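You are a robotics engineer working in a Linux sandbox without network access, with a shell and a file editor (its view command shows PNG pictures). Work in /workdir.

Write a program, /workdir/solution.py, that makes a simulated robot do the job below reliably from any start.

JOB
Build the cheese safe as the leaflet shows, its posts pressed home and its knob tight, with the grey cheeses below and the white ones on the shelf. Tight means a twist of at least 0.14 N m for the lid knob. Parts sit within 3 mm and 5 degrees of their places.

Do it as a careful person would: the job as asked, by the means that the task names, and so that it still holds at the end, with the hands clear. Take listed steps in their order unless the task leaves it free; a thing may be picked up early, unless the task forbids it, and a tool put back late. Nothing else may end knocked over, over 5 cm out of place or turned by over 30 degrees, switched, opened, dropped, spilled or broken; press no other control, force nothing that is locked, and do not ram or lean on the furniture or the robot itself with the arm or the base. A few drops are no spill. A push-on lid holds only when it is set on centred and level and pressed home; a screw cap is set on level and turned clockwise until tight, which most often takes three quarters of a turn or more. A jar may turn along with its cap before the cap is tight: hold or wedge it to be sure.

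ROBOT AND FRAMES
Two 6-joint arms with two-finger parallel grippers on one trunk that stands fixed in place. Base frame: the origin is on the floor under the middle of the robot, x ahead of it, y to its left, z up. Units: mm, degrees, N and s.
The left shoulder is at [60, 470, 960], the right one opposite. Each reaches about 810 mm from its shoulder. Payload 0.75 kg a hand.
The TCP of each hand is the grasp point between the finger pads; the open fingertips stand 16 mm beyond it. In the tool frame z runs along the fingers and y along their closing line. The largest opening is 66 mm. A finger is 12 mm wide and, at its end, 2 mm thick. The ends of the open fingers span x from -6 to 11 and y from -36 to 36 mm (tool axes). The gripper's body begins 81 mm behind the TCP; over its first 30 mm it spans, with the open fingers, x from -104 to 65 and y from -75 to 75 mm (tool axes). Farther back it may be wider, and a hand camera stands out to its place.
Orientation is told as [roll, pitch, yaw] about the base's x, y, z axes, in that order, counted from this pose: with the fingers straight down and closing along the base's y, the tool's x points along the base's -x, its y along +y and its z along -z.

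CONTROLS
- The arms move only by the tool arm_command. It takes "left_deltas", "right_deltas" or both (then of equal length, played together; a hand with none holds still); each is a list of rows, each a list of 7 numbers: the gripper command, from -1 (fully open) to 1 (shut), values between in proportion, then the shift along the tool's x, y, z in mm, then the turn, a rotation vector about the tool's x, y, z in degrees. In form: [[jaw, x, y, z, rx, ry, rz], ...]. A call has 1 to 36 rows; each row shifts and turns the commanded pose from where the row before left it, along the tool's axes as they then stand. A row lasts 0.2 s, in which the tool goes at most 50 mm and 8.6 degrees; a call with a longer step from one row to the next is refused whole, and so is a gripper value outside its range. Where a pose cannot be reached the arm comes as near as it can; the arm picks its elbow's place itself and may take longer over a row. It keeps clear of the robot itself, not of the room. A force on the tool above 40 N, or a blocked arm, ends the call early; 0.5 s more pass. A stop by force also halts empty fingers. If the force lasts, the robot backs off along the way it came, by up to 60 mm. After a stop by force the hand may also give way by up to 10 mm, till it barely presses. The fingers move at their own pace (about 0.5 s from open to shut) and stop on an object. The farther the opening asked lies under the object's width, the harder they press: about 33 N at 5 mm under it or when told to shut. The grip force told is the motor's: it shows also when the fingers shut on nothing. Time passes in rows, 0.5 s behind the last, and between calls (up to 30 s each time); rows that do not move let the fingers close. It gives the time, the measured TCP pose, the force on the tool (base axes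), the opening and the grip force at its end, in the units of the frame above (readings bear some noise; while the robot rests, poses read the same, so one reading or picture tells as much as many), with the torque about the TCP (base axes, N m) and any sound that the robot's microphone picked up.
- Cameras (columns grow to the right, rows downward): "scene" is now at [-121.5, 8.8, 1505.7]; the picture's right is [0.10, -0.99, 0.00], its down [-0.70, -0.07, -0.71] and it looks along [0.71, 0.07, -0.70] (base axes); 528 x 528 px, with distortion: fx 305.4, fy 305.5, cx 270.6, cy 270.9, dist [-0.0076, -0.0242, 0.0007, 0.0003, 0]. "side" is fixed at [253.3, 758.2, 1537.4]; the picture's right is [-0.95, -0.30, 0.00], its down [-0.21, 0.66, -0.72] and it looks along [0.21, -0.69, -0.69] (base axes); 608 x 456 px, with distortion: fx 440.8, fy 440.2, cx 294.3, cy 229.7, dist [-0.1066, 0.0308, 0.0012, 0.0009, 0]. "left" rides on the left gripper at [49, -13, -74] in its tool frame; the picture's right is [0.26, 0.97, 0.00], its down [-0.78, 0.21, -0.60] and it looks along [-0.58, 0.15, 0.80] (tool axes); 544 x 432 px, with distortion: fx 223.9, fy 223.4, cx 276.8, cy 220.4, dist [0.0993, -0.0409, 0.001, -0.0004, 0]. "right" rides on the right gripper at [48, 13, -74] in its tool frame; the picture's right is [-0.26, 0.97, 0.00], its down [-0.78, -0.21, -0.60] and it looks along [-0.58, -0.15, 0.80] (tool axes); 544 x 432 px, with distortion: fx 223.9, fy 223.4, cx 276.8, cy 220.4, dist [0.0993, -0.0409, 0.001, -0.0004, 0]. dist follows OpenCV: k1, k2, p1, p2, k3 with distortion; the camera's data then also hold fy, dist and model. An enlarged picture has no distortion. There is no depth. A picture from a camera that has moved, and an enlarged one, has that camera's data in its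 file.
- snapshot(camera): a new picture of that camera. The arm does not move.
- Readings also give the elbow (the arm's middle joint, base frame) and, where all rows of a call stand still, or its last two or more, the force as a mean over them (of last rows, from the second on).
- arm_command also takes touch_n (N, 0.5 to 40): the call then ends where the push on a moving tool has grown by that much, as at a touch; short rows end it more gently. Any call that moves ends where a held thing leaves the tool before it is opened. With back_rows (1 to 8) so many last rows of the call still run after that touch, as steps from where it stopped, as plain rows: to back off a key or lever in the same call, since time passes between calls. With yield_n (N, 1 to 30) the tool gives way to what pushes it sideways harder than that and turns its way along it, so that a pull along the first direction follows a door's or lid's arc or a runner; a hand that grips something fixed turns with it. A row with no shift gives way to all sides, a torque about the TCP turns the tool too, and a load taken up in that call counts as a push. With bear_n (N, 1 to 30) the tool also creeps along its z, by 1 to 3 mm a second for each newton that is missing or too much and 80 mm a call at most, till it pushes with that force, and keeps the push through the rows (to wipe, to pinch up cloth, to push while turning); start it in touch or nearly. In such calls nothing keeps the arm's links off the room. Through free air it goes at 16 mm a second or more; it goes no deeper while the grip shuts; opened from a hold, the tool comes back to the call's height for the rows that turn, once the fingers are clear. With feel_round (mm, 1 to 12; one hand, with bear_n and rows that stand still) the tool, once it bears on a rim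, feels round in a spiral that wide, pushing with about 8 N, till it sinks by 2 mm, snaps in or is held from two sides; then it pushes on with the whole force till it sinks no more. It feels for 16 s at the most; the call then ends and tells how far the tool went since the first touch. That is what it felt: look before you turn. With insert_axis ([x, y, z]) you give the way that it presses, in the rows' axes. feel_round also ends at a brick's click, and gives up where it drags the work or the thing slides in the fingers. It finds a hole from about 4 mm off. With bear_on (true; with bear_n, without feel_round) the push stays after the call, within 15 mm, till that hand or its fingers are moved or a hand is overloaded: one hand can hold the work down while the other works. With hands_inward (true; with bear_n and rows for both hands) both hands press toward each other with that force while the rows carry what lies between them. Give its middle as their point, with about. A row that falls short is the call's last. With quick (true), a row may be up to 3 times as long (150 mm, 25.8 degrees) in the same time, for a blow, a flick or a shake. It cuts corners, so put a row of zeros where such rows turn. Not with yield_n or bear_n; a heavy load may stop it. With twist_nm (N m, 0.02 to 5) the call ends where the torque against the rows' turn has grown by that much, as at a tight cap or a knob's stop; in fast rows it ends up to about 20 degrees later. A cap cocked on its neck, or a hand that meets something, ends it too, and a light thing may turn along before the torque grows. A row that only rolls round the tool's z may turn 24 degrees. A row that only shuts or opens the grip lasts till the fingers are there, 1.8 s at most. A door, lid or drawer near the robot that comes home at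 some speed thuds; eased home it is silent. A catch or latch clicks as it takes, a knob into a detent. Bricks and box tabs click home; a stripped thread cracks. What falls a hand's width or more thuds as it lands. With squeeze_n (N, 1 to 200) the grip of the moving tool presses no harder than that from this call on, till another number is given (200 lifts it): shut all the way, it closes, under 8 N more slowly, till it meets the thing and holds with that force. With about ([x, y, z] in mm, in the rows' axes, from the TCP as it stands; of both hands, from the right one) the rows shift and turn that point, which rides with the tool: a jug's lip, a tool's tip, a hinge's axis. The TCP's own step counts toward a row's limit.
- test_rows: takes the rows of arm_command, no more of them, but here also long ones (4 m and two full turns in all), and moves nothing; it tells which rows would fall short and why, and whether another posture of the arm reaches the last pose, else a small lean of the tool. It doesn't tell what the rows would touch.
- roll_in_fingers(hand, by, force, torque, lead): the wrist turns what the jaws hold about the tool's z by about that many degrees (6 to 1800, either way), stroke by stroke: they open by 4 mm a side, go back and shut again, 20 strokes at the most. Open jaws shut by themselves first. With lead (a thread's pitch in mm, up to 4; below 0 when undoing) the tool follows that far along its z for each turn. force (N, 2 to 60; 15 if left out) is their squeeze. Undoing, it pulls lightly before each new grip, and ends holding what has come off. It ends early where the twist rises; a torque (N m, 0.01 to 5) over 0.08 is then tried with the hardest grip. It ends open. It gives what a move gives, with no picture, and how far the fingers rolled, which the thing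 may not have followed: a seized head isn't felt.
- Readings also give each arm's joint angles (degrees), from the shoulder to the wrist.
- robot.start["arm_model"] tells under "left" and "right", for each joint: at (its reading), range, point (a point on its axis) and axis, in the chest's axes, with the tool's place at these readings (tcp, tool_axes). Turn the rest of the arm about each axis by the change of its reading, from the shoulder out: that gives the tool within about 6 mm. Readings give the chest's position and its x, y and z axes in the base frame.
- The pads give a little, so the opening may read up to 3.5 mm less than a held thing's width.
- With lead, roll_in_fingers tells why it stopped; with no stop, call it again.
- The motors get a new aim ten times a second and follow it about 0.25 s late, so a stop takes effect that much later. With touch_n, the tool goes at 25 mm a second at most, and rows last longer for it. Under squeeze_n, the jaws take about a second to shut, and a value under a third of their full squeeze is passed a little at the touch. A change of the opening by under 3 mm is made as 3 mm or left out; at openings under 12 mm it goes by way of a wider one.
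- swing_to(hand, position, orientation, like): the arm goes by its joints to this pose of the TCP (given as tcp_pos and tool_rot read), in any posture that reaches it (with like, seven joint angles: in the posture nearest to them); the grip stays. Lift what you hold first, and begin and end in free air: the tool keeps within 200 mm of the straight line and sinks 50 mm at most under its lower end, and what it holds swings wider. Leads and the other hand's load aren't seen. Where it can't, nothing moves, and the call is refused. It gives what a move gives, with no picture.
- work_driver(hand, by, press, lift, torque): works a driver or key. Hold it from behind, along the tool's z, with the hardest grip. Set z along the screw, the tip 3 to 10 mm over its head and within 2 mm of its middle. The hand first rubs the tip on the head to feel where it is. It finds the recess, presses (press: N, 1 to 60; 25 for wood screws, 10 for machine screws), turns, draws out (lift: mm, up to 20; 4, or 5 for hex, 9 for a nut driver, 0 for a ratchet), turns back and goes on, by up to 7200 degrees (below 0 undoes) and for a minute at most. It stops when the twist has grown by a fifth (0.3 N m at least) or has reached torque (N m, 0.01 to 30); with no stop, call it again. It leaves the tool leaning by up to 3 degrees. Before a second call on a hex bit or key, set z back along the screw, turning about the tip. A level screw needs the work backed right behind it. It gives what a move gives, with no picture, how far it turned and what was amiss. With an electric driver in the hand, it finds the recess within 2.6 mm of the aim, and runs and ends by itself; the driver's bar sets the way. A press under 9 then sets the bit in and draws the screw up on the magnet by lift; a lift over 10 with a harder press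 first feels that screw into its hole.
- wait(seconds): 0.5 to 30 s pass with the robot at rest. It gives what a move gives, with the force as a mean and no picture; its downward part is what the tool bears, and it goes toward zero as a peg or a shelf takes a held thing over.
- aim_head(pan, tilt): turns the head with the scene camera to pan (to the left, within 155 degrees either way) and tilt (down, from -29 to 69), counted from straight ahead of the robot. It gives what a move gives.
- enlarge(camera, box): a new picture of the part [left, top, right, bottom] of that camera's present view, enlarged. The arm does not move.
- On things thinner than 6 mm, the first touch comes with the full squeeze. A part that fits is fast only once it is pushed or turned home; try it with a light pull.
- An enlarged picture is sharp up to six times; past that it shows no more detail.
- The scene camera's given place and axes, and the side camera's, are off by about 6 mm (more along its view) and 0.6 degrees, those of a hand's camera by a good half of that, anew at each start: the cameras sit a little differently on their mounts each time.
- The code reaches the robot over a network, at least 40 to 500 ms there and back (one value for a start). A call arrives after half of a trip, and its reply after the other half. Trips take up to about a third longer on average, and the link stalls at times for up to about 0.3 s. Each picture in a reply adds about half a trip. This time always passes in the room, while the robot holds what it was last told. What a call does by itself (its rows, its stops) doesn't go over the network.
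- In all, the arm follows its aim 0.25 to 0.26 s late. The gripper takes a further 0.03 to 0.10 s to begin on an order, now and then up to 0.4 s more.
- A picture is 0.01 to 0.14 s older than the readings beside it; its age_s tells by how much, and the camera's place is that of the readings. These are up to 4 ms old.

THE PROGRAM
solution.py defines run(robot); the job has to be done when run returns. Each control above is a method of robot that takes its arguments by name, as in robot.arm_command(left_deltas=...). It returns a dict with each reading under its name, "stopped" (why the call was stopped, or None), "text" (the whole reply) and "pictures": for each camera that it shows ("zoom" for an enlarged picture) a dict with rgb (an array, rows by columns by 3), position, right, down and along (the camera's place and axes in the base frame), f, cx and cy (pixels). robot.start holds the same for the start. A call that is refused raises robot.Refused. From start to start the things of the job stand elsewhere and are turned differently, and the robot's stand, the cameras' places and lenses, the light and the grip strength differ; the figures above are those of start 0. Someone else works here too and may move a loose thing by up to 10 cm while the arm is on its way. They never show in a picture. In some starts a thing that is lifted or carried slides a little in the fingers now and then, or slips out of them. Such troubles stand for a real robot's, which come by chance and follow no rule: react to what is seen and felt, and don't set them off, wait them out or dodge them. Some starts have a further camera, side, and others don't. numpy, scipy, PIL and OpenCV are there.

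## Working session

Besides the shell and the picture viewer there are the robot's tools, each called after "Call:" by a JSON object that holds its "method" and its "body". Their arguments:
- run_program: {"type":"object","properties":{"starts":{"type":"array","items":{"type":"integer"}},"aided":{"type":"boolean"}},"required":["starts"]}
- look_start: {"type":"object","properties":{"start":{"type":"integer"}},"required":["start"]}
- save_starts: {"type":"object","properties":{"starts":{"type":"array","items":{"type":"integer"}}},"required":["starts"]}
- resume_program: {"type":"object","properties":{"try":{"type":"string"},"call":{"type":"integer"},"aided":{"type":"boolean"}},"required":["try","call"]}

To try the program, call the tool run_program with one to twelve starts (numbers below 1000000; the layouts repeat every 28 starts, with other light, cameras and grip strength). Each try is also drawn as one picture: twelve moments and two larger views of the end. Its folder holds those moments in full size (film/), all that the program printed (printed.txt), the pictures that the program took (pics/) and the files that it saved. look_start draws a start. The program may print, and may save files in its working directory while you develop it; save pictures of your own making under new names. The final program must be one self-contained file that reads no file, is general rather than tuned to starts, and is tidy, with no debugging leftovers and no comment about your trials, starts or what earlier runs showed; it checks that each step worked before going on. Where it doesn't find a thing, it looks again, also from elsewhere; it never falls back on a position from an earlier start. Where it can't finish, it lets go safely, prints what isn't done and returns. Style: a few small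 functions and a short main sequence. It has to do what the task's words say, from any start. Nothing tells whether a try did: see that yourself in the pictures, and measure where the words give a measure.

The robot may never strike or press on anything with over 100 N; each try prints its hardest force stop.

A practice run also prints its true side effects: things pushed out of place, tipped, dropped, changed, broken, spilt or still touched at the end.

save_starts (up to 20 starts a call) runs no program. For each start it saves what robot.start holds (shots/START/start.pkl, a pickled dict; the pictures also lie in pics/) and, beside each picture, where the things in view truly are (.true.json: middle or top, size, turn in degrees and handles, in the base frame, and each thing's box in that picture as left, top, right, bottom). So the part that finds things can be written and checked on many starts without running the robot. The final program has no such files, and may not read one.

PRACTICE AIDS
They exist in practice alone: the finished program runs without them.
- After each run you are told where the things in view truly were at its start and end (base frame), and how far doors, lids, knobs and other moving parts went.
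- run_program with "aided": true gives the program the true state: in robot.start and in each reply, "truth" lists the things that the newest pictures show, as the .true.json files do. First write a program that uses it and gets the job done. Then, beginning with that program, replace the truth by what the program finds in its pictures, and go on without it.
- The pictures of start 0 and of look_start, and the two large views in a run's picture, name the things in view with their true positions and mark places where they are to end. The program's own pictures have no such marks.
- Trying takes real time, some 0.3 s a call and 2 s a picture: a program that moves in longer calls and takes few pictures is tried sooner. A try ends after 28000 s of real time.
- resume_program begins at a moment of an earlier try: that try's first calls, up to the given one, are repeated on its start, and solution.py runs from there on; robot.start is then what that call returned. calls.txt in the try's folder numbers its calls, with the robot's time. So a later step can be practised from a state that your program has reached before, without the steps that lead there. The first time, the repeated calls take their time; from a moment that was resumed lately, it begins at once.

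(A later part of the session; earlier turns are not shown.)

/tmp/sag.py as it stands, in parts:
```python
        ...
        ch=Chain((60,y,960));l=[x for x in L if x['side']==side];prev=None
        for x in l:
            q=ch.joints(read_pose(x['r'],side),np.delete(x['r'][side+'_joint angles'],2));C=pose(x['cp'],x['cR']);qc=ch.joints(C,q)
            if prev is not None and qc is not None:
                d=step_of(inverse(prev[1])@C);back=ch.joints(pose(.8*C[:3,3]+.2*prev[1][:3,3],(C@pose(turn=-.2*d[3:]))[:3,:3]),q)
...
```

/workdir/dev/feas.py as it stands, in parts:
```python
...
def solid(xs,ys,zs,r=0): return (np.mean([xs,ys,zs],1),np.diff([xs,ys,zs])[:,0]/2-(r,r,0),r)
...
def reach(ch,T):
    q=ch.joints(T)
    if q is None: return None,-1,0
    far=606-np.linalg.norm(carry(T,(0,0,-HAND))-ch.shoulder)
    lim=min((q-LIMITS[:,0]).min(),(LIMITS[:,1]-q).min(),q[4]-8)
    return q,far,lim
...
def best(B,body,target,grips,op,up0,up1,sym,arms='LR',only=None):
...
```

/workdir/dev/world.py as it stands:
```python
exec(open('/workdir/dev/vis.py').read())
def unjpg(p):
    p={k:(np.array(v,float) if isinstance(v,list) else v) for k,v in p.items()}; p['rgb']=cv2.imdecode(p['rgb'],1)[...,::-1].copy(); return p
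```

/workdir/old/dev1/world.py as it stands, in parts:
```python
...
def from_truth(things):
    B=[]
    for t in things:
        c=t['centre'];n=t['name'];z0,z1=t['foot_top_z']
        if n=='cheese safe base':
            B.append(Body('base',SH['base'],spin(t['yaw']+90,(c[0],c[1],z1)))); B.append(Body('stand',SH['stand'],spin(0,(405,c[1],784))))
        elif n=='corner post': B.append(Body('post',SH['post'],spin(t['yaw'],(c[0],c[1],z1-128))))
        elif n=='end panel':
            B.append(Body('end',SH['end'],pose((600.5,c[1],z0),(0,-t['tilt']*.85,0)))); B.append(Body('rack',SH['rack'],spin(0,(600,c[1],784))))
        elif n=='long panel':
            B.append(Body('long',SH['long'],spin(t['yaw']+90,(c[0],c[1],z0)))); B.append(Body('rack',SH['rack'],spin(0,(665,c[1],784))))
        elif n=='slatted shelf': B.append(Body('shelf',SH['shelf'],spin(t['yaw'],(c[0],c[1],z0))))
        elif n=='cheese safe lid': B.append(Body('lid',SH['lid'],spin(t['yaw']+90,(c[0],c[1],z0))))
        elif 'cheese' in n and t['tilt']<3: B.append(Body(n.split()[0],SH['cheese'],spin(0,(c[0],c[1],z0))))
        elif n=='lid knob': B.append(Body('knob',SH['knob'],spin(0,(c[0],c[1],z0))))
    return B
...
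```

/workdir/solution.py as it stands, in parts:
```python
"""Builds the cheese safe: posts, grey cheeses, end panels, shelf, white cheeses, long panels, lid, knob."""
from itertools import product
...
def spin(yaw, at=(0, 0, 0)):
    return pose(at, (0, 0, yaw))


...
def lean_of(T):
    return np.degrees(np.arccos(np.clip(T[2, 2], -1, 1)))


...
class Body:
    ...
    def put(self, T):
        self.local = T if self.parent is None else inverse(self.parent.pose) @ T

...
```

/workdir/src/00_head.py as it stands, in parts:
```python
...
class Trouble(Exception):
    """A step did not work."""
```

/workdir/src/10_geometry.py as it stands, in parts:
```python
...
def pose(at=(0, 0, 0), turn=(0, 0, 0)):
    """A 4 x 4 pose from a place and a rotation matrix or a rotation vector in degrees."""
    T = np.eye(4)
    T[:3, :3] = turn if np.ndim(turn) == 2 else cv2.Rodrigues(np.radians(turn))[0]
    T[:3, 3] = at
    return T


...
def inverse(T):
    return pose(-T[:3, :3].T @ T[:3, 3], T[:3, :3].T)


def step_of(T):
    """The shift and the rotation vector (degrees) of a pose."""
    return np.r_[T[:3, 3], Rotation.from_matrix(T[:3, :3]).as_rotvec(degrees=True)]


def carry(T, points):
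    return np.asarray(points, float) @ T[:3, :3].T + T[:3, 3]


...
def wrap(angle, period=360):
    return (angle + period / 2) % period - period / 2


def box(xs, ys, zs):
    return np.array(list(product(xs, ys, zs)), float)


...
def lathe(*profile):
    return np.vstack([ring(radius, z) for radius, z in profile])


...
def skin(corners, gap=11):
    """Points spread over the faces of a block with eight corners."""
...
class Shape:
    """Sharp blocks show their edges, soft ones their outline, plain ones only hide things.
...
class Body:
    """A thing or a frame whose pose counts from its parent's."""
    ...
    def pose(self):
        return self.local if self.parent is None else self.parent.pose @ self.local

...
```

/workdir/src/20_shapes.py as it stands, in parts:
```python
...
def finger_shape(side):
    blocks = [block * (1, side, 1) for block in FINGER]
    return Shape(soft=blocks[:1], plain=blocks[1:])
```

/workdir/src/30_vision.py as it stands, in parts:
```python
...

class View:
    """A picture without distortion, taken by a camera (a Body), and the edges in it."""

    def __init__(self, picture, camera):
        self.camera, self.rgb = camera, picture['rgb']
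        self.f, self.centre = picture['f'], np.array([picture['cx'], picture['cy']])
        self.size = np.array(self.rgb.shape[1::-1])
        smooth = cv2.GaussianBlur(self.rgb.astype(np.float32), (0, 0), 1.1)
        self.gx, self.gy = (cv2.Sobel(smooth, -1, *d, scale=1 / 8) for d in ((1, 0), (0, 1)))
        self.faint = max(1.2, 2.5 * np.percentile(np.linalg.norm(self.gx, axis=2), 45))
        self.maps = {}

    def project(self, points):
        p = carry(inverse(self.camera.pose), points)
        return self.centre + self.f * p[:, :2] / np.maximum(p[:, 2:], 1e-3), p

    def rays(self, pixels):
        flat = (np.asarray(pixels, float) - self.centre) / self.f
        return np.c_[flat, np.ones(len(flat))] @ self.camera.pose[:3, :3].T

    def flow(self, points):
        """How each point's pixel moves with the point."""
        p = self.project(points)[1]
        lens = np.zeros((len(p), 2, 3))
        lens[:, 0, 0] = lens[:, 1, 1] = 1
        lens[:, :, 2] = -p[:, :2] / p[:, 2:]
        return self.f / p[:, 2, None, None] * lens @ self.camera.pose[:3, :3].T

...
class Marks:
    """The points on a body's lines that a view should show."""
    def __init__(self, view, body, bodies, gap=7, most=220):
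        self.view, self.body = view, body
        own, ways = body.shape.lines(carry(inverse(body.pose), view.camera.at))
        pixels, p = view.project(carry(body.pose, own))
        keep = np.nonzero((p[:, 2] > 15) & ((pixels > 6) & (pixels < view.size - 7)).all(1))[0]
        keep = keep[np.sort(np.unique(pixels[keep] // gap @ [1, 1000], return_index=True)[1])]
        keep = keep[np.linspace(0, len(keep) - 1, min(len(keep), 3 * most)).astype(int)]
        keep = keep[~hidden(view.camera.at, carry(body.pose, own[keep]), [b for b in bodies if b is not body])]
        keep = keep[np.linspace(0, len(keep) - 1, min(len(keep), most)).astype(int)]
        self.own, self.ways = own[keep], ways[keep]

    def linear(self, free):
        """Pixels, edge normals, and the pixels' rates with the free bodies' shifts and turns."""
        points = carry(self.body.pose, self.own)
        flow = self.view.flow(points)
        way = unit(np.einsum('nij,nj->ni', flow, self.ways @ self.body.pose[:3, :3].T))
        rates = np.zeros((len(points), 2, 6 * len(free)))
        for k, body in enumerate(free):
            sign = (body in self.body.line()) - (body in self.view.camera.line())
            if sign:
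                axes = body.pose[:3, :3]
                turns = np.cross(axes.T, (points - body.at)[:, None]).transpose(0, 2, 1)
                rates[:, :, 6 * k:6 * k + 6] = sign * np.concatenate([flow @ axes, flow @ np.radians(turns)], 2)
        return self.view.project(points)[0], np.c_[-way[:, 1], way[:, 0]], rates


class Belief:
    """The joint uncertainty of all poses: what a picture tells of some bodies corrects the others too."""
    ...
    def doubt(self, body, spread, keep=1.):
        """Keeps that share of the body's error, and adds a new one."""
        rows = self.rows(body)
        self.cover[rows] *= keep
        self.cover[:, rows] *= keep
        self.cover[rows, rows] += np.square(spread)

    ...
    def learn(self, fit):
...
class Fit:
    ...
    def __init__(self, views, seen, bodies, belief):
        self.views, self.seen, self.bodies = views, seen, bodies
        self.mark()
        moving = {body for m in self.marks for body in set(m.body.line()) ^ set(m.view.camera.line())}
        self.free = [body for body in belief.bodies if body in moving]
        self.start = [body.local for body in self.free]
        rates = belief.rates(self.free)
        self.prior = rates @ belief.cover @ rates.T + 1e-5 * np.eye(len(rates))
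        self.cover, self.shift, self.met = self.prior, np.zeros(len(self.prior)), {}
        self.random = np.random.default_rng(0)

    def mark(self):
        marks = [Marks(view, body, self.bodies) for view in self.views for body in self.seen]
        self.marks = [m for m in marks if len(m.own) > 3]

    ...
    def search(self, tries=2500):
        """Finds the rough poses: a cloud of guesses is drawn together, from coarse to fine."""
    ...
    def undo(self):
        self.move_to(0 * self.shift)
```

```bash
cd /workdir; sed -i 's/if prev is not None and qc is not None:/if prev is not None and qc is not None and l.index(x)>23:/; s/l=\[x for x in L if x\[.side.\]==side\]/l=[x for x in L if x["side"]==side]/' /tmp/sag.py; sed -i 's/for x in l:/for ii,x in enumerate(l):/; s/l.index(x)>23/ii>23/' /tmp/sag.py; python3 /tmp/sag.py
```

```text
0 116 [ 0.   -0.01  0.17  0.  ] mad 0.115 tau 0.0 0.0
   bias [-0.03  0.04 -0.01 -0.02  0.01 -0.04  0.01  0.    0.02 -0.03  0.04 -0.05] 
   band [-0.02  0.01  0.   -0.   -0.    0.08 -0.01 -0.02  0.02 -0.04  0.02 -0.02] 0.091
1 109 [-0.15  0.07  0.37  0.04] mad 0.137 tau 5.25 9.56
   bias [ 0.05  0.01 -0.01 -0.   -0.02 -0.03  0.01  0.1   0.03 -0.01 -0.01 -0.06] 
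   band [ 0.11  0.01  0.01  0.01 -0.03 -0.    0.03 -0.05  0.01 -0.06 -0.05 -0.  ] 0.104
2 172 [-0.16  0.04  0.52 -0.01] mad 0.267 tau 3.99 4.53
   bias [-0.02 -0.02 -0.04  0.02  0.01 -0.02  0.02  0.   -0.04  0.04  0.03  0.03] 
   band [ 0.02 -0.01  0.06  0.02  0.03 -0.02  0.02 -0.02  0.03 -0.03 -0.03  0.  ] 0.254
3 178 [-0.59  0.04  0.17 -0.14] mad 0.183 tau 0.03 0.58
   bias [-0.02  0.01  0.06  0.   -0.02 -0.01  0.04  0.01 -0.06  0.01 -0.05  0.04] 
   band [ 0.01 -0.01 -0.04  0.01 -0.01  0.02  0.02  0.02 -0.06 -0.02  0.01  0.02] 0.171
4 194 [-0.3   0.    0.15 -0.18] mad 0.231 tau -0.06 0.56
   bias [ 0.    0.03  0.02  0.02 -0.05  0.01 -0.04  0.04  0.02 -0.04  0.   -0.05] 
   band [ 0.01 -0.    0.03 -0.01  0.06 -0.   -0.   -0.03 -0.02 -0.03 -0.02  0.05] 0.19
5 189 [-0.33 -0.06  0.28 -0.23] mad 0.261 tau -0.0 0.01
   bias [-0.02 -0.02 -0.04 -0.01  0.02  0.   -0.    0.03 -0.    0.01  0.01 -0.03] 
   band [-0.03  0.   -0.01  0.    0.04  0.02 -0.   -0.02  0.01 -0.   -0.03 -0.01] 0.228
```

```bash
cd /workdir; cat > src/40_arm.py <<'EOF'
# ---------------------------------------------------------------- the arms

DOWN = np.diag([-1., 1, -1])
UPPER, CRANK, FOREARM, HAND = 305.9, 11.31, 300., 199.7
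LIMITS = np.array([[-175, 175], [-104, 70], [2, 178], [-175, 175], [-105, 126], [-175, 175]])
SAG = np.array([0, .15, .14, .55, .3, 0])               # degrees per N m of the arm's own weight
SOFT = np.array([.5, .17, .17, 1., .6, 1.])             # degrees per N m of a push
FRICTION = np.array([.22, .38, .42, .15, .1, .12])      # degrees that a joint trails its command
SLACK = np.array([2, 2, 2, .5, .5, .5])                 # the part of a hand's error that changes with posture


def about(axis, degrees):
    c, s = np.cos(np.radians(degrees)), np.sin(np.radians(degrees))
    return np.array([[c, 0, s], [0, 1, 0], [-s, 0, c]] if axis == 1 else [[c, -s, 0], [s, c, 0], [0, 0, 1]])


def apart(one, two):
    """How far two poses lie apart, a degree counting as 3 mm."""
    return np.linalg.norm(step_of(inverse(one) @ two) * (1, 1, 1, 3, 3, 3))


def between(one, two, gap):
    """Poses on the straight way from one to two, that far apart at most."""
    count = int(apart(one, two) / gap) + 1
    step = step_of(inverse(one) @ two)
    return [one @ pose(*np.split(step * k / count, 2)) for k in range(1, count + 1)]


def read_pose(reading, side):
    turn = Rotation.from_euler('xyz', reading[side + '_tool_rot'], degrees=True)
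    return pose(reading[side + '_tcp_pos'], turn.as_matrix() @ DOWN)


class Chain:
    """An arm's joints: waist, shoulder, elbow, forearm roll, wrist pitch, wrist roll."""

    def __init__(self, shoulder):
        self.shoulder, self.sign = np.array(shoulder, float), -np.sign(shoulder[1])

    def links(self, q):
        """The tool's pose, a point on each joint's axis, and the axes."""
        waist = about(2, self.sign * q[0])
        fore = waist @ about(1, q[1] + q[2])
        elbow = self.shoulder + UPPER * (waist @ about(1, q[1] + CRANK))[:, 2]
        wrist = elbow + FOREARM * fore[:, 2]
        rolled = fore @ about(2, self.sign * q[3])
        tool = rolled @ about(1, q[4]) @ about(2, self.sign * q[5])
        axes = [(0, 0, self.sign), waist[:, 1], waist[:, 1], self.sign * fore[:, 2], rolled[:, 1], self.sign * tool[:, 2]]
        points = [self.shoulder, self.shoulder, elbow, wrist, wrist, wrist]
        return pose(wrist + HAND * tool[:, 2], tool), np.array(points), np.array(axes)

    def tool(self, q):
        return self.links(q)[0]

    def rates(self, q):
        """The tool's shift and turn (base axes) for a degree of each joint."""
        tool, points, axes = self.links(q)
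        return np.vstack([np.radians(np.cross(axes, tool[:3, 3] - points)).T, axes.T])

    def weight(self, q):
        """The torque (N m) of the arm's own weight about each joint."""
        tool, points, axes = self.links(q)
        masses = ((points[1] + points[2]) / 2, 8, 2), ((points[2] + points[3]) / 2, 9, 4), (carry(tool, (0, 0, -100)), 9, 6)
        return sum((np.cross(at - points, (0, 0, -newton / 1000)) * axes).sum(1) * (np.arange(6) < carriers)
                   for at, newton, carriers in masses)

    def spare(self, tool):
        """How much farther the wrist could reach."""
        return UPPER + FOREARM - np.linalg.norm(carry(tool, (0, 0, -HAND)) - self.shoulder)

    def joints(self, tool, like=None):
        """The joint angles for a tool pose (or as near as the arm reaches), with the wrist posed like that."""
        x, y, z = carry(tool, (0, 0, -HAND)) - self.shoulder
        far = np.sqrt(x * x + y * y + z * z)
        bend = np.arccos(np.clip((far ** 2 - UPPER ** 2 - FOREARM ** 2) / (2 * UPPER * FOREARM), -1, 1))
        lift = np.degrees(np.arccos(z / far) - np.arcsin(FOREARM * np.sin(bend) / far))
        waist, bend = np.degrees([np.arctan2(y, x), bend])
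        R = (about(2, waist) @ about(1, lift + bend)).T @ tool[:3, :3]
        roll, pitch, twist = np.degrees(np.arctan2([R[1, 2], np.hypot(*R[:2, 2]), R[2, 1]], [R[0, 2], R[2, 2], -R[2, 0]]))
        both = [np.array([self.sign * waist, lift - CRANK, bend + CRANK, wrap(self.sign * roll + k), pitch * s,
                          wrap(self.sign * twist + k)]) for k, s in ((0, 1), (180, -1))]
        return both[0] if like is None else min(both, key=lambda q: np.abs(q - like).sum())


class Arm(Body):
    """An arm whose joints read wrong by unknown offsets; its hand rides on it with some slack."""

    def __init__(self, robot, side, belief):
        super().__init__(side)
        self.robot, self.belief, self.chain = robot, belief, Chain((60, 470 if side == 'left' else -470, 960))
        self.hand = Body('hand', Shape(plain=PALM + [lathe((36, -220), (36, -136))]), parent=self)
        self.fingers = [Body('finger', finger_shape(sign), parent=self.hand) for sign in (1, -1)]
        picture = robot.start['pictures'][side]
        self.camera = Camera(side, picture, inverse(read_pose(robot.start, side)) @ picture_pose(picture), self.hand)
        self.mount, self.load, self.jaw, self.command = self.camera.local, None, WIDEST, None
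        self.q, self.offsets, self.way, self.trim = None, np.zeros(6), np.zeros(6), np.zeros((3, 6))
        self.read(robot.start)
        self.seen_from = self.local
        belief.doubt(self, (1.5, .6, .6, 3.5, 1.6, 1.3))
        belief.doubt(self.hand, SLACK)
        belief.doubt(self.camera, (3, 3, 4, .4, .4, .4))

    @property
    def joints(self):
        return self.chain.joints(self.hand.pose, self.q)

    def rates(self):
        return np.vstack([self.local[:3, :3].T @ part for part in np.split(self.chain.rates(self.q + self.offsets), 2)])

    def nudge(self, step):
        self.offsets = self.offsets + step
        self.local = self.chain.tool(self.q + self.offsets)

    def stand_at(self, tool):
        self.q = self.chain.joints(tool, self.q)
        self.nudge(0)

    def read(self, reply):
        self.stand_at(read_pose(reply, self.name))
        self.opening, self.force = reply[self.name + '_opening'], np.array(reply[self.name + '_ft_force'])
        for finger, sign in zip(self.fingers, (1, -1)):
            finger.local = pose((0, sign * self.opening / 2, 0))

    def view(self, points=None, most=2.5):
        """A picture from the hand's camera. What was known of the slack fades with the way since the last one."""
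        picture = self.camera.shoot(self.robot, points, most)
        self.stand_at(picture_pose(picture) @ inverse(self.mount))
        keep = np.exp(-(apart(self.seen_from, self.local) / 170) ** 2 / 2 - .01)
        self.hand.local, self.seen_from = pose(*np.split(keep * step_of(self.hand.local), 2)), self.local
        self.belief.doubt(self.hand, SLACK * np.sqrt(1 - keep ** 2), keep)
        return View(picture, self.camera)

    def lag(self, q, way):
        """How far the command has to lead joints that move that way."""
        weight = self.chain.weight(q)
        friction = FRICTION + .3 * SAG * np.abs(weight) * (0, 1, 0, 0, 0, 0)
        return way * friction - SAG * weight + self.trim[np.sign(way).astype(int), np.arange(6)]

    def sync(self):
        """Makes the commanded pose known, without moving."""
        self.command = self.chain.tool(self.q + self.lag(self.q, 0 * self.way))
        angles = Rotation.from_matrix(self.command[:3, :3] @ DOWN).as_euler('xyz', degrees=True)
        self.read(self.robot.swing_to(hand=self.name, position=self.command[:3, 3].tolist(), orientation=angles.tolist(),
                                      like=np.insert(self.q, 2, 0).tolist()))

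    def commands(self, path, push=(0, 0, 0)):
        """The commanded poses that lead the true hand along the path while it pushes with that force."""
        at, self.moved, out = self.q, np.zeros(6), []
        for T in path:
            q = self.chain.joints(T @ inverse(self.hand.local), at + self.offsets) - self.offsets
            torque = np.degrees(self.chain.rates(q + self.offsets)[:3].T @ push) / 1000
            moves = np.abs(q - at) > .03
            way = np.where(moves, np.sign(q - at), self.way)
            way = np.where(np.abs(torque) > .15, np.sign(torque), way)
            if not out and (way != self.way).any():
                out.append(self.chain.tool(at + self.lag(at, way) + SOFT * torque))
            self.moved = np.where(way == self.way, self.moved, 0) + np.abs(q - at) * moves
            at, self.way = np.where(moves, q, at), way
            out.append(self.chain.tool(at + self.lag(at, way) + SOFT * torque))
        return out

    def row(self, goal):
        step, self.command = step_of(inverse(self.command) @ goal), goal
        return [1 - 2 * self.jaw / WIDEST, *step.tolist()]

    def follow(self, path, push=(0, 0, 0), free=True):
        """Moves along the path. After a move through free air, the joints' lag is learnt."""
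        drive({self: self.commands(path, push)})
        if free:
            miss = self.chain.joints(self.command, self.q) - self.q - self.lag(self.q, self.way)
            self.trim[self.way.astype(int), np.arange(6)] += .4 * np.clip(miss, -.4, .4) * (self.moved > .1)

    def glide(self, goal, gap=12, **how):
        self.follow(between(self.hand.pose, goal, gap), **how)

    def settle(self, goal, point=(0, 0, 0), within=.7, gap=12):
        """Goes to the goal, and corrects till that point of the tool is there."""
        for _ in range(5):
            self.glide(goal, gap)
            miss = np.linalg.norm(carry(self.hand.pose, point) - carry(goal, point))
            if miss < within:
                break
        return miss

    def grip(self, opening, **how):
        self.jaw = opening
        drive({self: [self.command] * 2}, **how)


def drive(commands, **how):
    """Sends the arms through their commanded poses, together."""
    rows = {arm: [] for arm in commands}
    for goals in zip(*commands.values()):
        gap = min(24 / max(apart(arm.command, goal), 24) for arm, goal in zip(commands, goals))
        count = int(np.ceil(1 / gap - 1e-6))
        for arm, goal in zip(commands, goals):
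            rows[arm] += [arm.row(T) for T in between(arm.command, goal, apart(arm.command, goal) / count + 1e-6)]
    for k in range(0, len(rows[arm]), 36):
        reply = arm.robot.arm_command(**{a.name + '_deltas': r[k:k + 36] for a, r in rows.items()}, **how)
        for arm in commands:
            arm.read(reply)
        if reply['stopped']:
            for arm in commands:
                arm.sync()
            raise Trouble(reply['stopped'])

EOF
python3 - <<'EOF'
s=open('/workdir/src/30_vision.py').read()
s=s.replace('''class View:''','''def picture_pose(picture):
    left, _, right = np.linalg.svd(np.c_[picture['right'], picture['down'], picture['along']])
    return pose(picture['position'], left @ right)


class Camera(Body):
    def __init__(self, name, picture, local, parent):
        super().__init__(name, None, local, parent)
        self.f, self.centre = picture['f'], np.array([picture['cx'], picture['cy']])
        self.size = np.array(picture['rgb'].shape[1::-1], float)

    def project(self, points):
        """The points' pixels, and the points in the camera's frame."""
        p = carry(inverse(self.pose), points)
        return self.centre + self.f * p[:, :2] / np.maximum(p[:, 2:], 1e-3), p

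    def shoot(self, robot, points, most):
        """A picture without distortion, enlarged up to most times on the points."""
        pixels = np.clip(self.project(points)[0], 0, self.size) if points is not None else np.outer((0, 1), self.size)
        half = self.size / 2 * np.clip((1.1 * np.ptp(pixels, axis=0) / self.size).max(), 1 / most, 1)
        middle = np.clip((pixels.min(0) + pixels.max(0)) / 2, half, self.size - half)
        return robot.enlarge(camera=self.name, box=np.r_[middle - half, middle + half].tolist())['pictures']['zoom']


class View:''',1)
open('/workdir/src/30_vision.py','w').write(s)
EOF
```

```text
(no output)
```

```bash
cd /workdir; python3 - <<'EOF'
s=open('/workdir/src/40_arm.py').read()
s=s.replace('''def between(one, two, gap):
    """Poses on the straight way from one to two, that far apart at most."""
    count = int(apart(one, two) / gap) + 1
''','''def between(one, two, count):
    """So many poses on the straight way from one to two."""
''')
s=s.replace('''        self.follow(between(self.hand.pose, goal, gap), **how)''','''        self.follow(between(self.hand.pose, goal, int(apart(self.hand.pose, goal) / gap) + 1), **how)''')
s=s.replace('''        gap = min(24 / max(apart(arm.command, goal), 24) for arm, goal in zip(commands, goals))
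        count = int(np.ceil(1 / gap - 1e-6))
''','''        count = int(max(apart(arm.command, goal) for arm, goal in zip(commands, goals)) / 25) + 1
''')
s=s.replace("between(arm.command, goal, apart(arm.command, goal) / count + 1e-6)]","between(arm.command, goal, count)]")
open('/workdir/src/40_arm.py','w').write(s)
s=open('/workdir/src/30_vision.py').read()
a=s.index('class View:'); b=s.index('        smooth = cv2.Gauss')
s=s[:a]+'''class View(Camera):
    """A picture without distortion, and the edges in it."""

    def __init__(self, picture, camera):
        super().__init__(camera.name, picture, np.eye(4), camera)
        self.rgb = picture['rgb']
'''+s[b:]
a=s.index('    def project(self, points):\n        p = carry(inverse(self.camera.pose)'); b=s.index('    def rays(self, pixels):')
s=s[:a]+s[b:]
s=s.replace('self.view.camera.','self.view.').replace('m.view.camera.','m.view.').replace('view.camera.at','view.at').replace('self.camera.pose','self.pose')
s=s.replace("self.size = np.array(picture['rgb'].shape[1::-1], float)","self.size = np.array(picture['rgb'].shape[1::-1])")
s=s.replace('''        marks = [Marks(view, body, self.bodies) for view in self.views for body in self.seen]''','''        marks = [Marks(view, body, self.bodies) for view in self.views for body in self.seen if view.may_show(body)]''')
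s=s.replace('''    def flow(self, points):''','''    def may_show(self, body):
        pixels, p = self.project(carry(body.pose, body.shape.bounds))
        return p[:, 2].max() > 0 and (pixels.max(0) > 0).all() and (pixels.min(0) < self.size).all()

    def flow(self, points):''')
s=s.replace("[b for b in bodies if b is not body])]","[b for b in bodies if b is not body and view.may_show(b)])]")
open('/workdir/src/30_vision.py','w').write(s)
EOF
grep -n "camera" src/30_vision.py
cat > src/50_plan.py <<'EOF'
# ---------------------------------------------------------------- choosing grips and ways

def aim(heading, tilt, roll=0):
    """The turn of a tool that leans from straight down by tilt, toward that heading."""
    return about(2, heading) @ about(1, -tilt) @ DOWN @ about(2, roll)


def grip_at(point, heading, tilt, roll, depth=4):
    """A tool pose with the point between the pads, so far beyond the TCP."""
    return pose(point, aim(heading, tilt, roll)) @ pose((-3, 0, -depth))


def lifted(T, rise):
    return pose((0, 0, rise)) @ T


def backed(T, way):
    return T @ pose((0, 0, -way))


class Room:
    """The solids that an arm has to keep clear of."""

    def __init__(self, things):
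        solids = [(thing.pose, np.array(solid[:3]), solid[3]) for thing in things for solid in thing.shape.solids]
        self.back = np.array([inverse(T @ pose(ranges.mean(1))) for T, ranges, _ in solids])
        self.radius = np.array([radius for *_, radius in solids])
        self.half = np.array([np.ptp(ranges, axis=1) / 2 - (radius, radius, 0) for _, ranges, radius in solids])

    def gaps(self, points, k=slice(None)):
        """The distance from each solid to each point."""
        own = points @ self.back[k, :3, :3].transpose(0, 2, 1) + self.back[k, None, :3, 3]
        out = np.maximum(np.abs(own) - self.half[k, None], 0)
        return np.hypot(np.maximum(np.hypot(out[..., 0], out[..., 1]) - self.radius[k, None], 0), out[..., 2])

    def gap(self, points, weights=1):
        middle = points.mean(0, keepdims=True)
        near = self.gaps(middle)[:, 0] < np.linalg.norm(points - middle, axis=1).max() + 40
        return (self.gaps(points, near) * weights).min(initial=40)

    def clearance(self, chain, q, opening):
        """How far the hand and the forearm stay off; the fingertips' gaps count more, as they are known best."""
        tool, (_, _, elbow, wrist, *_), _ = chain.links(q)
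        fingers = np.vstack([(FINGER_SKIN + (0, opening / 2, 0)) * (1, side, 1) for side in (1, -1)])
        limb = np.vstack([np.linspace(carry(tool, (0, 0, -150)), wrist, 3), np.linspace(wrist, elbow, 10)])
        return min(self.gap(carry(tool, fingers), np.interp(fingers[:, 2], (-40, 10), (1, 2.5))),
                   self.gap(carry(tool, PALM_SKIN)), self.gaps(limb).min() - 36)


def strain(chain, tool):
    """The joint angles for a tool pose, and a cost that grows near the ends of the reach and the joints."""
    spare, q = chain.spare(tool), chain.joints(tool)
    play = min((q - LIMITS[:, 0]).min(), (LIMITS[:, 1] - q).min(), q[4] - 6)
    return q, (12 / spare) ** 2 + (9 / play) ** 2 if spare > 3 and play > 5 else np.inf


def station_cost(arm, room, tool, opening, rise, most=np.inf):
    """The cost of taking or leaving a thing with this tool pose, and the free pose to come from and go to."""
    (q, cost), (high, more) = strain(arm.chain, tool), strain(arm.chain, lifted(tool, rise))
    cost = max(cost, more) + (np.abs(q - high).max() / 60) ** 2
    if cost >= most:
        return np.inf, None
    gap = room.clearance(arm.chain, q, opening)
    if gap < 1 or cost + (10 / gap) ** 2 >= most:
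        return np.inf, None
    ways = []
    for out in (backed(tool, 50), lifted(backed(tool, 35), 25), lifted(tool, 45), lifted(backed(tool, 20), 55)):
        (end, extra), middle = strain(arm.chain, out), arm.chain.joints(between(tool, out, 2)[0])
        if extra < np.inf:
            gaps = [gap] + [room.clearance(arm.chain, joints, opening) / share for joints, share in ((middle, 1), (end, 1.5))]
            ways.append((cost + extra / 4 + (10 / max(min(gaps), .1)) ** 2, out))
    return min(ways, key=lambda way: way[0], default=(np.inf, None))


def raised(chain, q, rise):
    """The joints with the tool that much higher, and drawn in as far as the reach needs."""
    tool = lifted(chain.tool(q), rise)
    wrist = carry(tool, (0, 0, -HAND)) - chain.shoulder
    share = min(1, np.sqrt(max(585 ** 2 - wrist[2] ** 2, 1)) / np.hypot(*wrist[:2]))
    joints = chain.joints(pose((*(share - 1) * wrist[:2], 0)) @ tool, q)
    return np.clip(joints, LIMITS[:, 0] + 8, LIMITS[:, 1] - 8)


def route(arm, room, goal):
    """Tool poses on a clear way to the goal's joint angles, led over the things as far as needed."""
    chain, start = arm.chain, arm.joints
    load = [carry(arm.load.local, skin(box(*solid[:3]), 14)) for solid in arm.load.shape.solids] if arm.load else []

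    def gap(q):
        return min([room.clearance(chain, q, max(arm.jaw, arm.opening))] + [room.gap(carry(chain.tool(q), p)) for p in load])

    ends, ways = [(chain.tool(q), gap(q)) for q in (start, goal)], []
    for first, last in sorted(product((0, 50, 110, 190), repeat=2), key=sum):
        knots = [start] + [raised(chain, q, rise) for q, rise in ((start, first), (goal, last)) if rise] + [goal]
        path = [q for a, b in zip(knots, knots[1:])
                for q in np.linspace(a, b, int(max(np.abs(b - a) * (9, 9, 8, 4, 4, 3)) / 20) + 2)[1:]]
        tools = [chain.tool(q) for q in path]
        wanted = [min([22] + [.8 * free + .1 * apart(end, tool) for end, free in ends]) for tool in tools]
        ways.append((min(gap(q) / max(need, 1) for q, need in zip(path, wanted)), tools))
        if ways[-1][0] >= 1:
            break
    share, tools = max(ways, key=lambda way: way[0])
    if share < .4:
        raise Trouble('there is no clear way')
    return tools

EOF
```

```text
18:        """The points' pixels, and the points in the camera's frame."""
27:        return robot.enlarge(camera=self.name, box=np.r_[middle - half, middle + half].tolist())['pictures']['zoom']
33:    def __init__(self, picture, camera):
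34:        super().__init__(camera.name, picture, np.eye(4), camera)
```

```bash
cd /workdir; cat > src/60_bench.py <<'EOF'
# ---------------------------------------------------------------- the bench

PARK = np.array([-32, -5, 85, 0, 75, 0.])
STANDING = np.array([1, 1, .05, .03, .03, 1.])
WOBBLE = np.array([.15, .15, .05, .03, .03, .1])


class Bench:
    """The arms, the cameras, the things, and what is believed of their poses."""

    def __init__(self, robot):
        self.robot, self.belief, self.things = robot, Belief(), []
        picture = robot.start['pictures']['scene']
        self.head = Body('head', local=picture_pose(picture))
        self.eye = Camera('scene', picture, np.eye(4), self.head)
        self.belief.doubt(self.eye, (5, 5, 8, .5, .5, .5))
        self.table = Body('table', SHAPES['table'])
        self.arms = [Arm(robot, side, self.belief) for side in ('left', 'right')]

    def named(self, name):
        return [thing for thing in self.things if thing.name == name]

    def add(self, name, local, parent, spread=None):
        thing = Body(name, SHAPES[name], local, parent)
        self.things.append(thing)
        if spread is not None:
            self.belief.doubt(thing, spread)
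        return thing

    def hand_over(self, thing, parent, spread, local=None):
        """From now on the thing rides on that parent."""
        thing.put(thing.pose if local is None else parent.pose @ local, parent)
        self.belief.doubt(thing, spread, keep=0)

    def room(self, *without):
        return Room([self.table] + [thing for thing in self.things if thing not in without])

    def view(self, points, most=6):
        return View(self.eye.shoot(self.robot, points, most), self.eye)

    def match(self, views, seen):
        """Fits the bodies to the views, leaving out those that don't fit; returns those that did."""
        bodies = self.things + [part for arm in self.arms for part in (arm.hand, *arm.fingers)]
        while True:
            fit = Fit(views, seen, bodies, self.belief).search().polish()
            counts = {body: fit.count(body) for body in seen}
            seen = [body for body, (count, share) in counts.items() if count > 7 and share > .4]
            if not seen:
                fit.undo()
                return []
            if all(body in seen or count < 25 for body, (count, _) in counts.items()):
                self.belief.learn(fit)
                return seen
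            fit.undo()

    def look(self, arm, points=None):
        """Corrects the poses of the hand, its load and the things in its camera's view."""
        views = [arm.view(points)]
        found = []
        if arm.load:
            self.belief.doubt(arm.load, (.7, .3, .7, .7, .7, .7))
            found = self.match(views, [arm.load])
        return found + self.match(views, [thing for thing in self.things if thing is not arm.load])

    def travel(self, arm, tool):
        arm.follow(route(arm, self.room(arm.load), arm.chain.joints(tool)))

    def park(self, arm):
        if np.abs(arm.joints - PARK).max() > 5:
            self.travel(arm, arm.chain.tool(PARK))

    def calibrate(self, arm):
        """Finds the camera's place on the hand from the fingers, and the joints' offsets from the kit."""
        middle = self.named('base')[0].at
        for tilt, heading, opening in ((15, 25, WIDEST), (35, -15, 18)):
            spot = np.array([middle[0] - 110, middle[1] / 2 - 170 * arm.chain.sign, middle[2] + 230])
            arm.jaw = opening
            self.travel(arm, pose(spot, aim(heading * arm.chain.sign, tilt, 180)))
            views = [arm.view()]
            self.match(views, arm.fingers)
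            if not self.match(views, self.things):
                raise Trouble(f'the {arm.name} hand does not see the kit')

EOF
cat > src/70_skills.py <<'EOF'
# ---------------------------------------------------------------- taking and leaving things

class Plan:
    """Which arm takes a thing by which grip, and which of the equal poses of its place it goes to."""

    def __init__(self, bench, thing, place, grips, turns, opening, rises, arms=None):
        self.thing, self.opening, self.rises, self.cost = thing, opening, rises, np.inf
        here, there = bench.room(), Room([bench.table, place] + [t for t in bench.things if t is not thing])
        for (grip, bias), arm in product(sorted(grips, key=lambda grip: grip[1]), arms or bench.arms):
            ends, cost = [], bias
            for body, room, rise in ((place, there, rises[1]), (thing, here, rises[0])):
                best = np.inf, None, None
                for turn in turns:
                    tool = body.pose @ spin(turn) @ grip
                    value, free = station_cost(arm, room, tool, opening, rise, min(best[0], self.cost - cost))
                    if value < best[0]:
                        best = value, turn, inverse(tool) @ free
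                ends.append(best[1:])
                cost += best[0]
                if cost >= self.cost:
                    break
            else:
                (last, self.exit), (first, self.entry) = ends
                self.cost, self.arm, self.grip = cost, arm, spin(first) @ grip
                self.place = Body(place.name, place.shape, place.local @ spin(last - first), place.parent)


def sight(bench, arm, things, points=None):
    """Looks, and insists on seeing these things."""
    found = bench.look(arm, points)
    for thing in things:
        if thing not in found:
            raise Trouble(f'the {thing.name} is not where it was')


def take(bench, plan, width, squeeze=200):
    arm, thing = plan.arm, plan.thing
    for other in bench.arms:
        if other is not arm:
            bench.park(other)
    arm.jaw = plan.opening
    bench.travel(arm, thing.pose @ plan.grip @ plan.entry)
    sight(bench, arm, [thing])
    arm.settle(between(thing.pose @ plan.grip @ plan.entry, thing.pose @ plan.grip, 2)[0], within=2)
    sight(bench, arm, [thing])
    arm.settle(thing.pose @ plan.grip, within=1)
    arm.grip(0, squeeze_n=squeeze)
    if not width - 6 < arm.opening < width + 3:
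        raise Trouble(f'the fingers missed the {thing.name}')
    arm.load = thing
    bench.hand_over(thing, arm.hand, (1, 1, 1, 1.5, 1.5, 1.5))
    arm.glide(lifted(arm.hand.pose, plan.rises[0]), free=False)
    sight(bench, arm, [thing])


def tool_for(plan, rise=0):
    """The tool pose that holds the thing so far over its place."""
    return lifted(plan.place.pose, rise) @ inverse(plan.thing.local)


def line_up(bench, plan, rises, point):
    """Brings the held thing over its place and lowers it, looking at each of these heights."""
    arm, thing = plan.arm, plan.thing
    bench.travel(arm, tool_for(plan, plan.rises[1]))
    for rise in rises:
        sight(bench, arm, [thing, plan.place.parent])
        arm.settle(tool_for(plan, rise), carry(thing.local, point))


def leave(bench, plan, spread):
    arm, thing = plan.arm, plan.thing
    arm.grip(plan.opening)
    arm.load = None
    bench.hand_over(thing, plan.place.parent, spread, plan.place.local)
    arm.glide(arm.hand.pose @ plan.exit, free=False)
    bench.look(arm)


def set_post(bench, corner):
    base = bench.named('base')[0]
    place = Body('post', SHAPES['post'], pose(corner), base)
    grips = [(grip_at((0, 0, high), 0, tilt, 180), high / 200) for high in (60, 85, 108) for tilt in range(30, 81, 10)]
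    plans = [Plan(bench, post, place, grips, range(0, 360, 90), 44, (30, 45)) for post in bench.named('post') if post.parent is not base]
    plan = min(plans, key=lambda plan: plan.cost)
    take(bench, plan, 24)
    line_up(bench, plan, (TENON + 8, TENON + 3), (0, 0, -TENON))
    seat_post(bench, plan)
    leave(bench, plan, (.2, .2, 2, .3, .3, .5))

EOF
cat > src/90_main.py <<'EOF'
def run(robot):
    pass
EOF
cat > dev/debug.py <<'EOF'

# ================================================================ dev only
import pickle, time, os, warnings, traceback
warnings.filterwarnings('ignore')
np.set_printoptions(precision=2, suppress=True, linewidth=220)
LOG = []
NAMES = {'cheese safe base':'base','corner post':'post','end panel':'end panel','long panel':'long panel','slatted shelf':'shelf','grey goat cheese':'grey cheese','white goat cheese':'white cheese','cheese safe lid':'lid','lid knob':'knob'}
class Spy:
    Refused = None
    def __init__(s, robot):
        s.r, s.start, s.n, s.truth, s.last, s.Refused, s.pics = robot, robot.start, 0, robot.start.get('truth'), robot.start, robot.Refused, 0
    def __getattr__(s, k):
        if k.startswith('__') or k == 'r': raise AttributeError(k)
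        def call(**a):
            s.n += 1
            r = getattr(s.r, k)(**a)
            if r.get('truth'): s.truth = r['truth']
            if 'clock' in r: s.last = r
            if k == 'enlarge': s.pics += 1
            extra = [l for l in r['text'].split('\n') if k != 'enlarge' and not l.startswith(('clock', 'left_', 'right_', 'chest', 'head pan', 'truth'))]
            if extra or r.get('stopped'): log('TEXT', k, r.get('stopped'), [e[:200] for e in extra])
            return r
        return call
    def __getstate__(s): return dict(n=s.n, truth=s.truth, last={k: v for k, v in s.last.items() if k != 'pictures'}, pics=s.pics)
SPY = None
def log(*a):
    with open('log.txt', 'a') as f: print('%4d %6.1f' % (SPY.n, SPY.last['clock']) if SPY else '', *a, file=f)
def overlay(fit, view):
    s = 2
    im = cv2.resize(view.rgb[..., ::-1].copy(), None, fx=s, fy=s, interpolation=cv2.INTER_CUBIC) if getattr(view, 'im', None) is None else view.im
    for m, h in fit.met.items():
        if m.view is view:
            for p, ok in zip(view.project(carry(m.body.pose, m.own))[0], h):
                cv2.circle(im, tuple(int(x) for x in np.clip((p + .5) * s - .5, -999, 9999) * 16), 20, (255, 0, 0) if ok else (0, 0, 255), -1, cv2.LINE_AA, 4)
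    view.im = im
    os.makedirs('ov', exist_ok=True)
    cv2.imwrite('ov/%04d.jpg' % view.n, im, [1, 80])
_view = View.__init__
def view_init(s, *a): _view(s, *a); s.n = SPY.n if SPY else 0
View.__init__ = view_init
_polish = Fit.polish
def polish(s, *a, **k):
    _polish(s, *a, **k)
    per = ' '.join('%s:%d/%.2f' % (b.name[:5], *s.count(b)) for b in s.seen if s.count(b)[0])
    sh = s.shift.reshape(-1, 6)
    big = ' '.join('%s(%.1f,%.1f)' % (b.name[:5], np.linalg.norm(x[:3]), np.linalg.norm(x[3:])) for b, x in zip(s.free, sh) if np.abs(x * (1, 1, 1, 2, 2, 2)).max() > .5)
    log('  fit', [v.name[0] + '%d' % v.f for v in s.views], per, '|', big, '| chi %.0f' % (s.shift @ np.linalg.solve(s.prior, s.shift) if len(sh) else 0))
    for v in s.views: overlay(s, v)
    return s
Fit.polish = polish
_follow = Arm.follow
def follow(s, path, *a, **k):
    _follow(s, path, *a, **k)
    h = s.hand.pose
    log('  move', s.name[0], len(path), 'at', h[:3, 3].round(1), 'err', h[:3, 3] - path[-1][:3, 3], step_of(h @ inverse(path[-1]))[3:], 'F', s.force, 'op', s.opening, a or '', k or '')
Arm.follow = follow
def true_pose(t):
    c, n = t['centre'], NAMES.get(t['name']); z0, z1 = t['foot_top_z']
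    return n, {'base': spin(t['yaw'] + 90, (*c[:2], z1)), 'post': spin(t['yaw'], (*c[:2], z1 - 128)), 'end panel': pose((c[0] + 6.7, c[1], z0), (0, -1.9, 0)), 'long panel': spin(t['yaw'] + 90, (*c[:2], z0)),
            'shelf': spin(t['yaw'], (*c[:2], z0)), 'lid': spin(t['yaw'] + 90, (*c[:2], z0))}.get(n, spin(0, (*c[:2], z0)))
def cheat(bench):
    bench.table.local = pose((0, 0, 784)); bench.belief.doubt(bench.table, (0, 0, 3, 0, 0, 0))
    for arm in bench.arms: arm.sync()
    for arm in bench.arms: arm.follow(route(arm, Room([Body('t', SHAPES['table'], pose((0, 0, 930)))]), PARK))
    SPY.snapshot(camera='scene')
    for t in SPY.truth:
        n, T = true_pose(t)
        if n:
            b = bench.add(n, pose((0, 0, -784)) @ T, bench.table, STANDING * (2, 2, 1, 1, 50 if 'panel' in n else 1, 1))
            if 'panel' in n: bench.add('rack', spin(0, (*b.at[:2], 0)), bench.table)
    bench.add('stand', spin(0, (*np.mean([p.at[:2] for p in bench.named('post')], 0), 0)), bench.table)
    y = bench.named('base')[0].at[1]
    views = [bench.view(box((380, 680), (y + d - 150, y + d + 150), (784, 900))) for d in (-290, 0, 290)]
    bench.match(views, bench.things)
def report(bench, tag=''):
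    log('STATE', tag, 'offs', *[a.offsets for a in bench.arms], 'cam', *[step_of(inverse(a.mount) @ a.camera.local) for a in bench.arms], 'eye', step_of(bench.eye.local), 'table', bench.table.at[2].round(1))
def save(bench, tag):
    os.makedirs('ck', exist_ok=True); pickle.dump(bench, open('ck/%s.pkl' % tag, 'wb')); log('CHECKPOINT', tag, 'call', SPY.n)
def begin(robot, ck=None):
    global SPY
    SPY = Spy(robot)
    if ck is None: return Bench(SPY)
    class U(pickle.Unpickler):
        def find_class(s, m, n): return globals()[n] if n in globals() and not m.startswith(('numpy', 'scipy')) else super().find_class(m, n)
    bench = U(open(ck, 'rb')).load()
    SPY.n = bench.robot.__dict__['n']; bench.robot = SPY
    for a in bench.arms: a.robot = SPY
    return bench
EOF
cat > dev/exp.py <<'EOF'
def seat_post(bench, plan):
    arm = plan.arm
    sight(bench, arm, [plan.thing, plan.place.parent])
    log('TRUTH', [(t['name'], t['centre'], t['tilt'], t['yaw']) for t in SPY.truth if 'post' in t['name'] or 'base' in t['name']])
    bench.view(carry(plan.place.pose, box((-30, 30), (-30, 30), (-10, 40))))
    arm.settle(tool_for(plan, TENON + 3), carry(plan.thing.local, (0, 0, -TENON)))
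    for rise in (16, 13, 10, 7, 4, 2, 0, -2):
        arm.glide(tool_for(plan, rise), free=False)
        log('rise', rise, step_of(inverse(plan.place.pose) @ plan.thing.pose))
    for f in (3, 6, 10, 15, 20, 25, 30):
        arm.follow([tool_for(plan, 0)], push=(0, 0, -f), free=False)
        r = SPY.wait(seconds=.5); arm.read(r)
        log('push', f, step_of(inverse(plan.place.pose) @ plan.thing.pose), 'lag', arm.chain.joints(arm.command, arm.q) - arm.q, 'F', arm.force, 'M', r[arm.name + '_torque'])
        DATA.append(dict(f=f, q=arm.q.copy(), qc=arm.chain.joints(arm.command, arm.q), F=arm.force, M=r[arm.name + '_torque'], side=arm.name, off=arm.offsets))
        if abs(arm.force).max() > 30: break
    arm.follow([tool_for(plan, 0)], push=(0, 0, -2), free=False)
    bench.look(arm)
    log('after', step_of(inverse(plan.place.pose) @ plan.thing.pose))
DATA = []
def run(robot):
    bench = begin(robot)
    try:
        cheat(bench); report(bench)
        for arm in bench.arms:
            bench.calibrate(arm); report(bench); bench.park(arm)
        save(bench, 'cal')
        for corner in CORNERS:
            set_post(bench, corner); report(bench)
        save(bench, 'posts')
    except Exception:
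        log(traceback.format_exc()); print(traceback.format_exc()[-300:])
    pickle.dump(DATA, open('data.pkl', 'wb'))
EOF
cat > mk.sh <<'EOF'
#!/bin/bash
# mk.sh [appendix files]: builds solution.py
cd /workdir; cat src/*.py "$@" > solution.py; python3 -c "exec(open('solution.py').read())"
EOF
chmod +x mk.sh; ./mk.sh dev/debug.py dev/exp.py
cat > /tmp/t3.py <<'EOF'
import os; os.chdir('/tmp')
exec(open('/workdir/solution.py').read())
class R: 
    start=pickle.load(open('/workdir/shots/0/start.pkl','rb')); Refused=Exception
b=begin(R())
b.table.local=pose((0,0,784))
import json
for t in json.load(open('/workdir/shots/0/pics/000_scene.true.json'))['things']:
    n,T=true_pose(t); b.add(n,pose((0,0,-784))@T,b.table)
base=b.named('base')[0]
grips = [(grip_at((0, 0, high), 0, tilt, 180), high / 200) for high in (60, 85, 108) for tilt in range(30, 81, 10)]
print(b.arms[0].chain.tool(PARK)[:3,3])
for c in CORNERS:
    t=time.time();place = Body('post', SHAPES['post'], pose(c), base)
    plans = [Plan(b, post, place, grips, range(0, 360, 90), 44, (30, 45)) for post in b.named('post') if post.parent is not base]
    p=min(plans,key=lambda p:p.cost);print([round(p.cost,1) for p in plans],p.arm.name,p.grip[:3,3],lean_of(p.grip),p.arm.chain.joints(p.place.pose@p.grip),p.arm.chain.joints(p.thing.pose@p.grip),time.time()-t)
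    a=p.arm;a.stand_at(a.chain.tool(PARK));t=time.time();print(len(route(a,b.room(),a.chain.joints(p.thing.pose@p.grip@p.entry))),time.time()-t)
    p.thing.put(p.place.pose,base)
EOF
python3 /tmp/t3.py
```

```text
[ 410.63  689.1  1135.15]
[np.float64(1.1), np.float64(1.3), np.float64(1.3), np.float64(1.3)] left [ 0.   -4.96 84.4 ] 120.00000000000001 [ 37.31  37.05  83.61 -81.46  32.06 -79.19] [ 19.49  22.59 116.78  82.58  55.42  48.22] 0.4618661403656006
23 0.010419607162475586
[inf, np.float64(3.4), np.float64(2.8)] right [  0.     4.46 105.74] 100.00000000000001 [ 51.35  62.29  43.17 -89.74  50.27 -78.15] [ 36.88  37.01 100.44 111.98  58.16  39.55] 0.12209868431091309
31 0.013105630874633789
[np.float64(1.0), np.float64(1.1)] left [ 4.78 -0.   58.55] 110.0 [  50.57   29.53  113.15 -110.21   50.67  -37.26] [ 67.03  34.24 110.63 -96.79  60.61 -37.45] 0.3029334545135498
51 0.0395970344543457
[np.float64(1.1)] right [ 0.    4.96 84.4 ] 120.00000000000001 [32.5  42.25 73.74 71.42 50.41 79.68] [44.76 39.43 84.47 83.06 38.28 72.06] 0.2381138801574707
33 0.01408529281616211
```

Call:
{"method": "run_program", "body": {"starts": [0], "aided": true}}

```text
start 0: the program ran to its end; ended at 40 s after 15 calls; force stops 0; side effects: none; picture: runs/012_start0/film.png
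truly, at the start (base frame, mm): cheese safe base middle [560.0, 80.0, 805.0], turned -90.0 degrees; end panel middle [596.0, 300.0, 848.0], turned -90.0 degrees; long panel middle [665.0, 330.0, 848.0], turned -90.0 degrees; end panel middle [596.0, -140.0, 848.0], turned -90.0 degrees; long panel middle [665.0, -170.0, 848.0], turned -90.0 degrees; slatted shelf middle [475.0, 445.0, 805.0], turned 0.0 degrees; grey goat cheese middle [538.0, 254.0, 800.0], turned -178.0 degrees; grey goat cheese middle [422.0, 335.0, 800.0], turned -90.0 degrees; white goat cheese middle [414.0, 222.0, 800.0], turned 175.0 degrees; white goat cheese middle [510.0, 335.0, 800.0], turned -90.0 degrees; cheese safe lid middle [454.0, -175.0, 797.0], turned -95.0 degrees; corner post middle [405.0, 170.0, 857.0], turned 180.0 degrees; corner post middle [405.0, 110.0, 857.0], turned 180.0 degrees; corner post middle [405.0, 50.0, 857.0], turned 180.0 degrees; corner post middle [405.0, -10.0, 857.0], turned 180.0 degrees; lid knob middle [597.0, -270.0, 802.0], turned 153.0 degrees
truly, at the end (base frame, mm): cheese safe base middle [560.0, 80.0, 805.0], turned -90.0 degrees; end panel middle [596.0, 300.0, 848.0], turned -90.0 degrees; long panel middle [665.0, 330.0, 848.0], turned -90.0 degrees; end panel middle [596.0, -140.0, 848.0], turned -90.0 degrees; long panel middle [665.0, -170.0, 848.0], turned -90.0 degrees; slatted shelf middle [475.0, 445.0, 805.0], turned 0.0 degrees; grey goat cheese middle [538.0, 254.0, 800.0], turned -178.0 degrees; grey goat cheese middle [422.0, 335.0, 800.0], turned -90.0 degrees; white goat cheese middle [414.0, 222.0, 800.0], turned 175.0 degrees; white goat cheese middle [510.0, 335.0, 800.0], turned -90.0 degrees; cheese safe lid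 middle [454.0, -175.0, 797.0], turned -95.0 degrees; corner post middle [405.0, 170.0, 857.0], turned 180.0 degrees; corner post middle [405.0, 110.0, 857.0], turned 180.0 degrees; corner post middle [405.0, 50.0, 857.0], turned 180.0 degrees; corner post middle [405.0, -10.0, 857.0], turned 180.0 degrees; lid knob middle [597.0, -270.0, 802.0], turned 153.0 degrees
re=signature)
    raise LinAlgError("Matrix is not positive definite")
numpy.linalg.LinAlgError: Matrix is not positive definite
```

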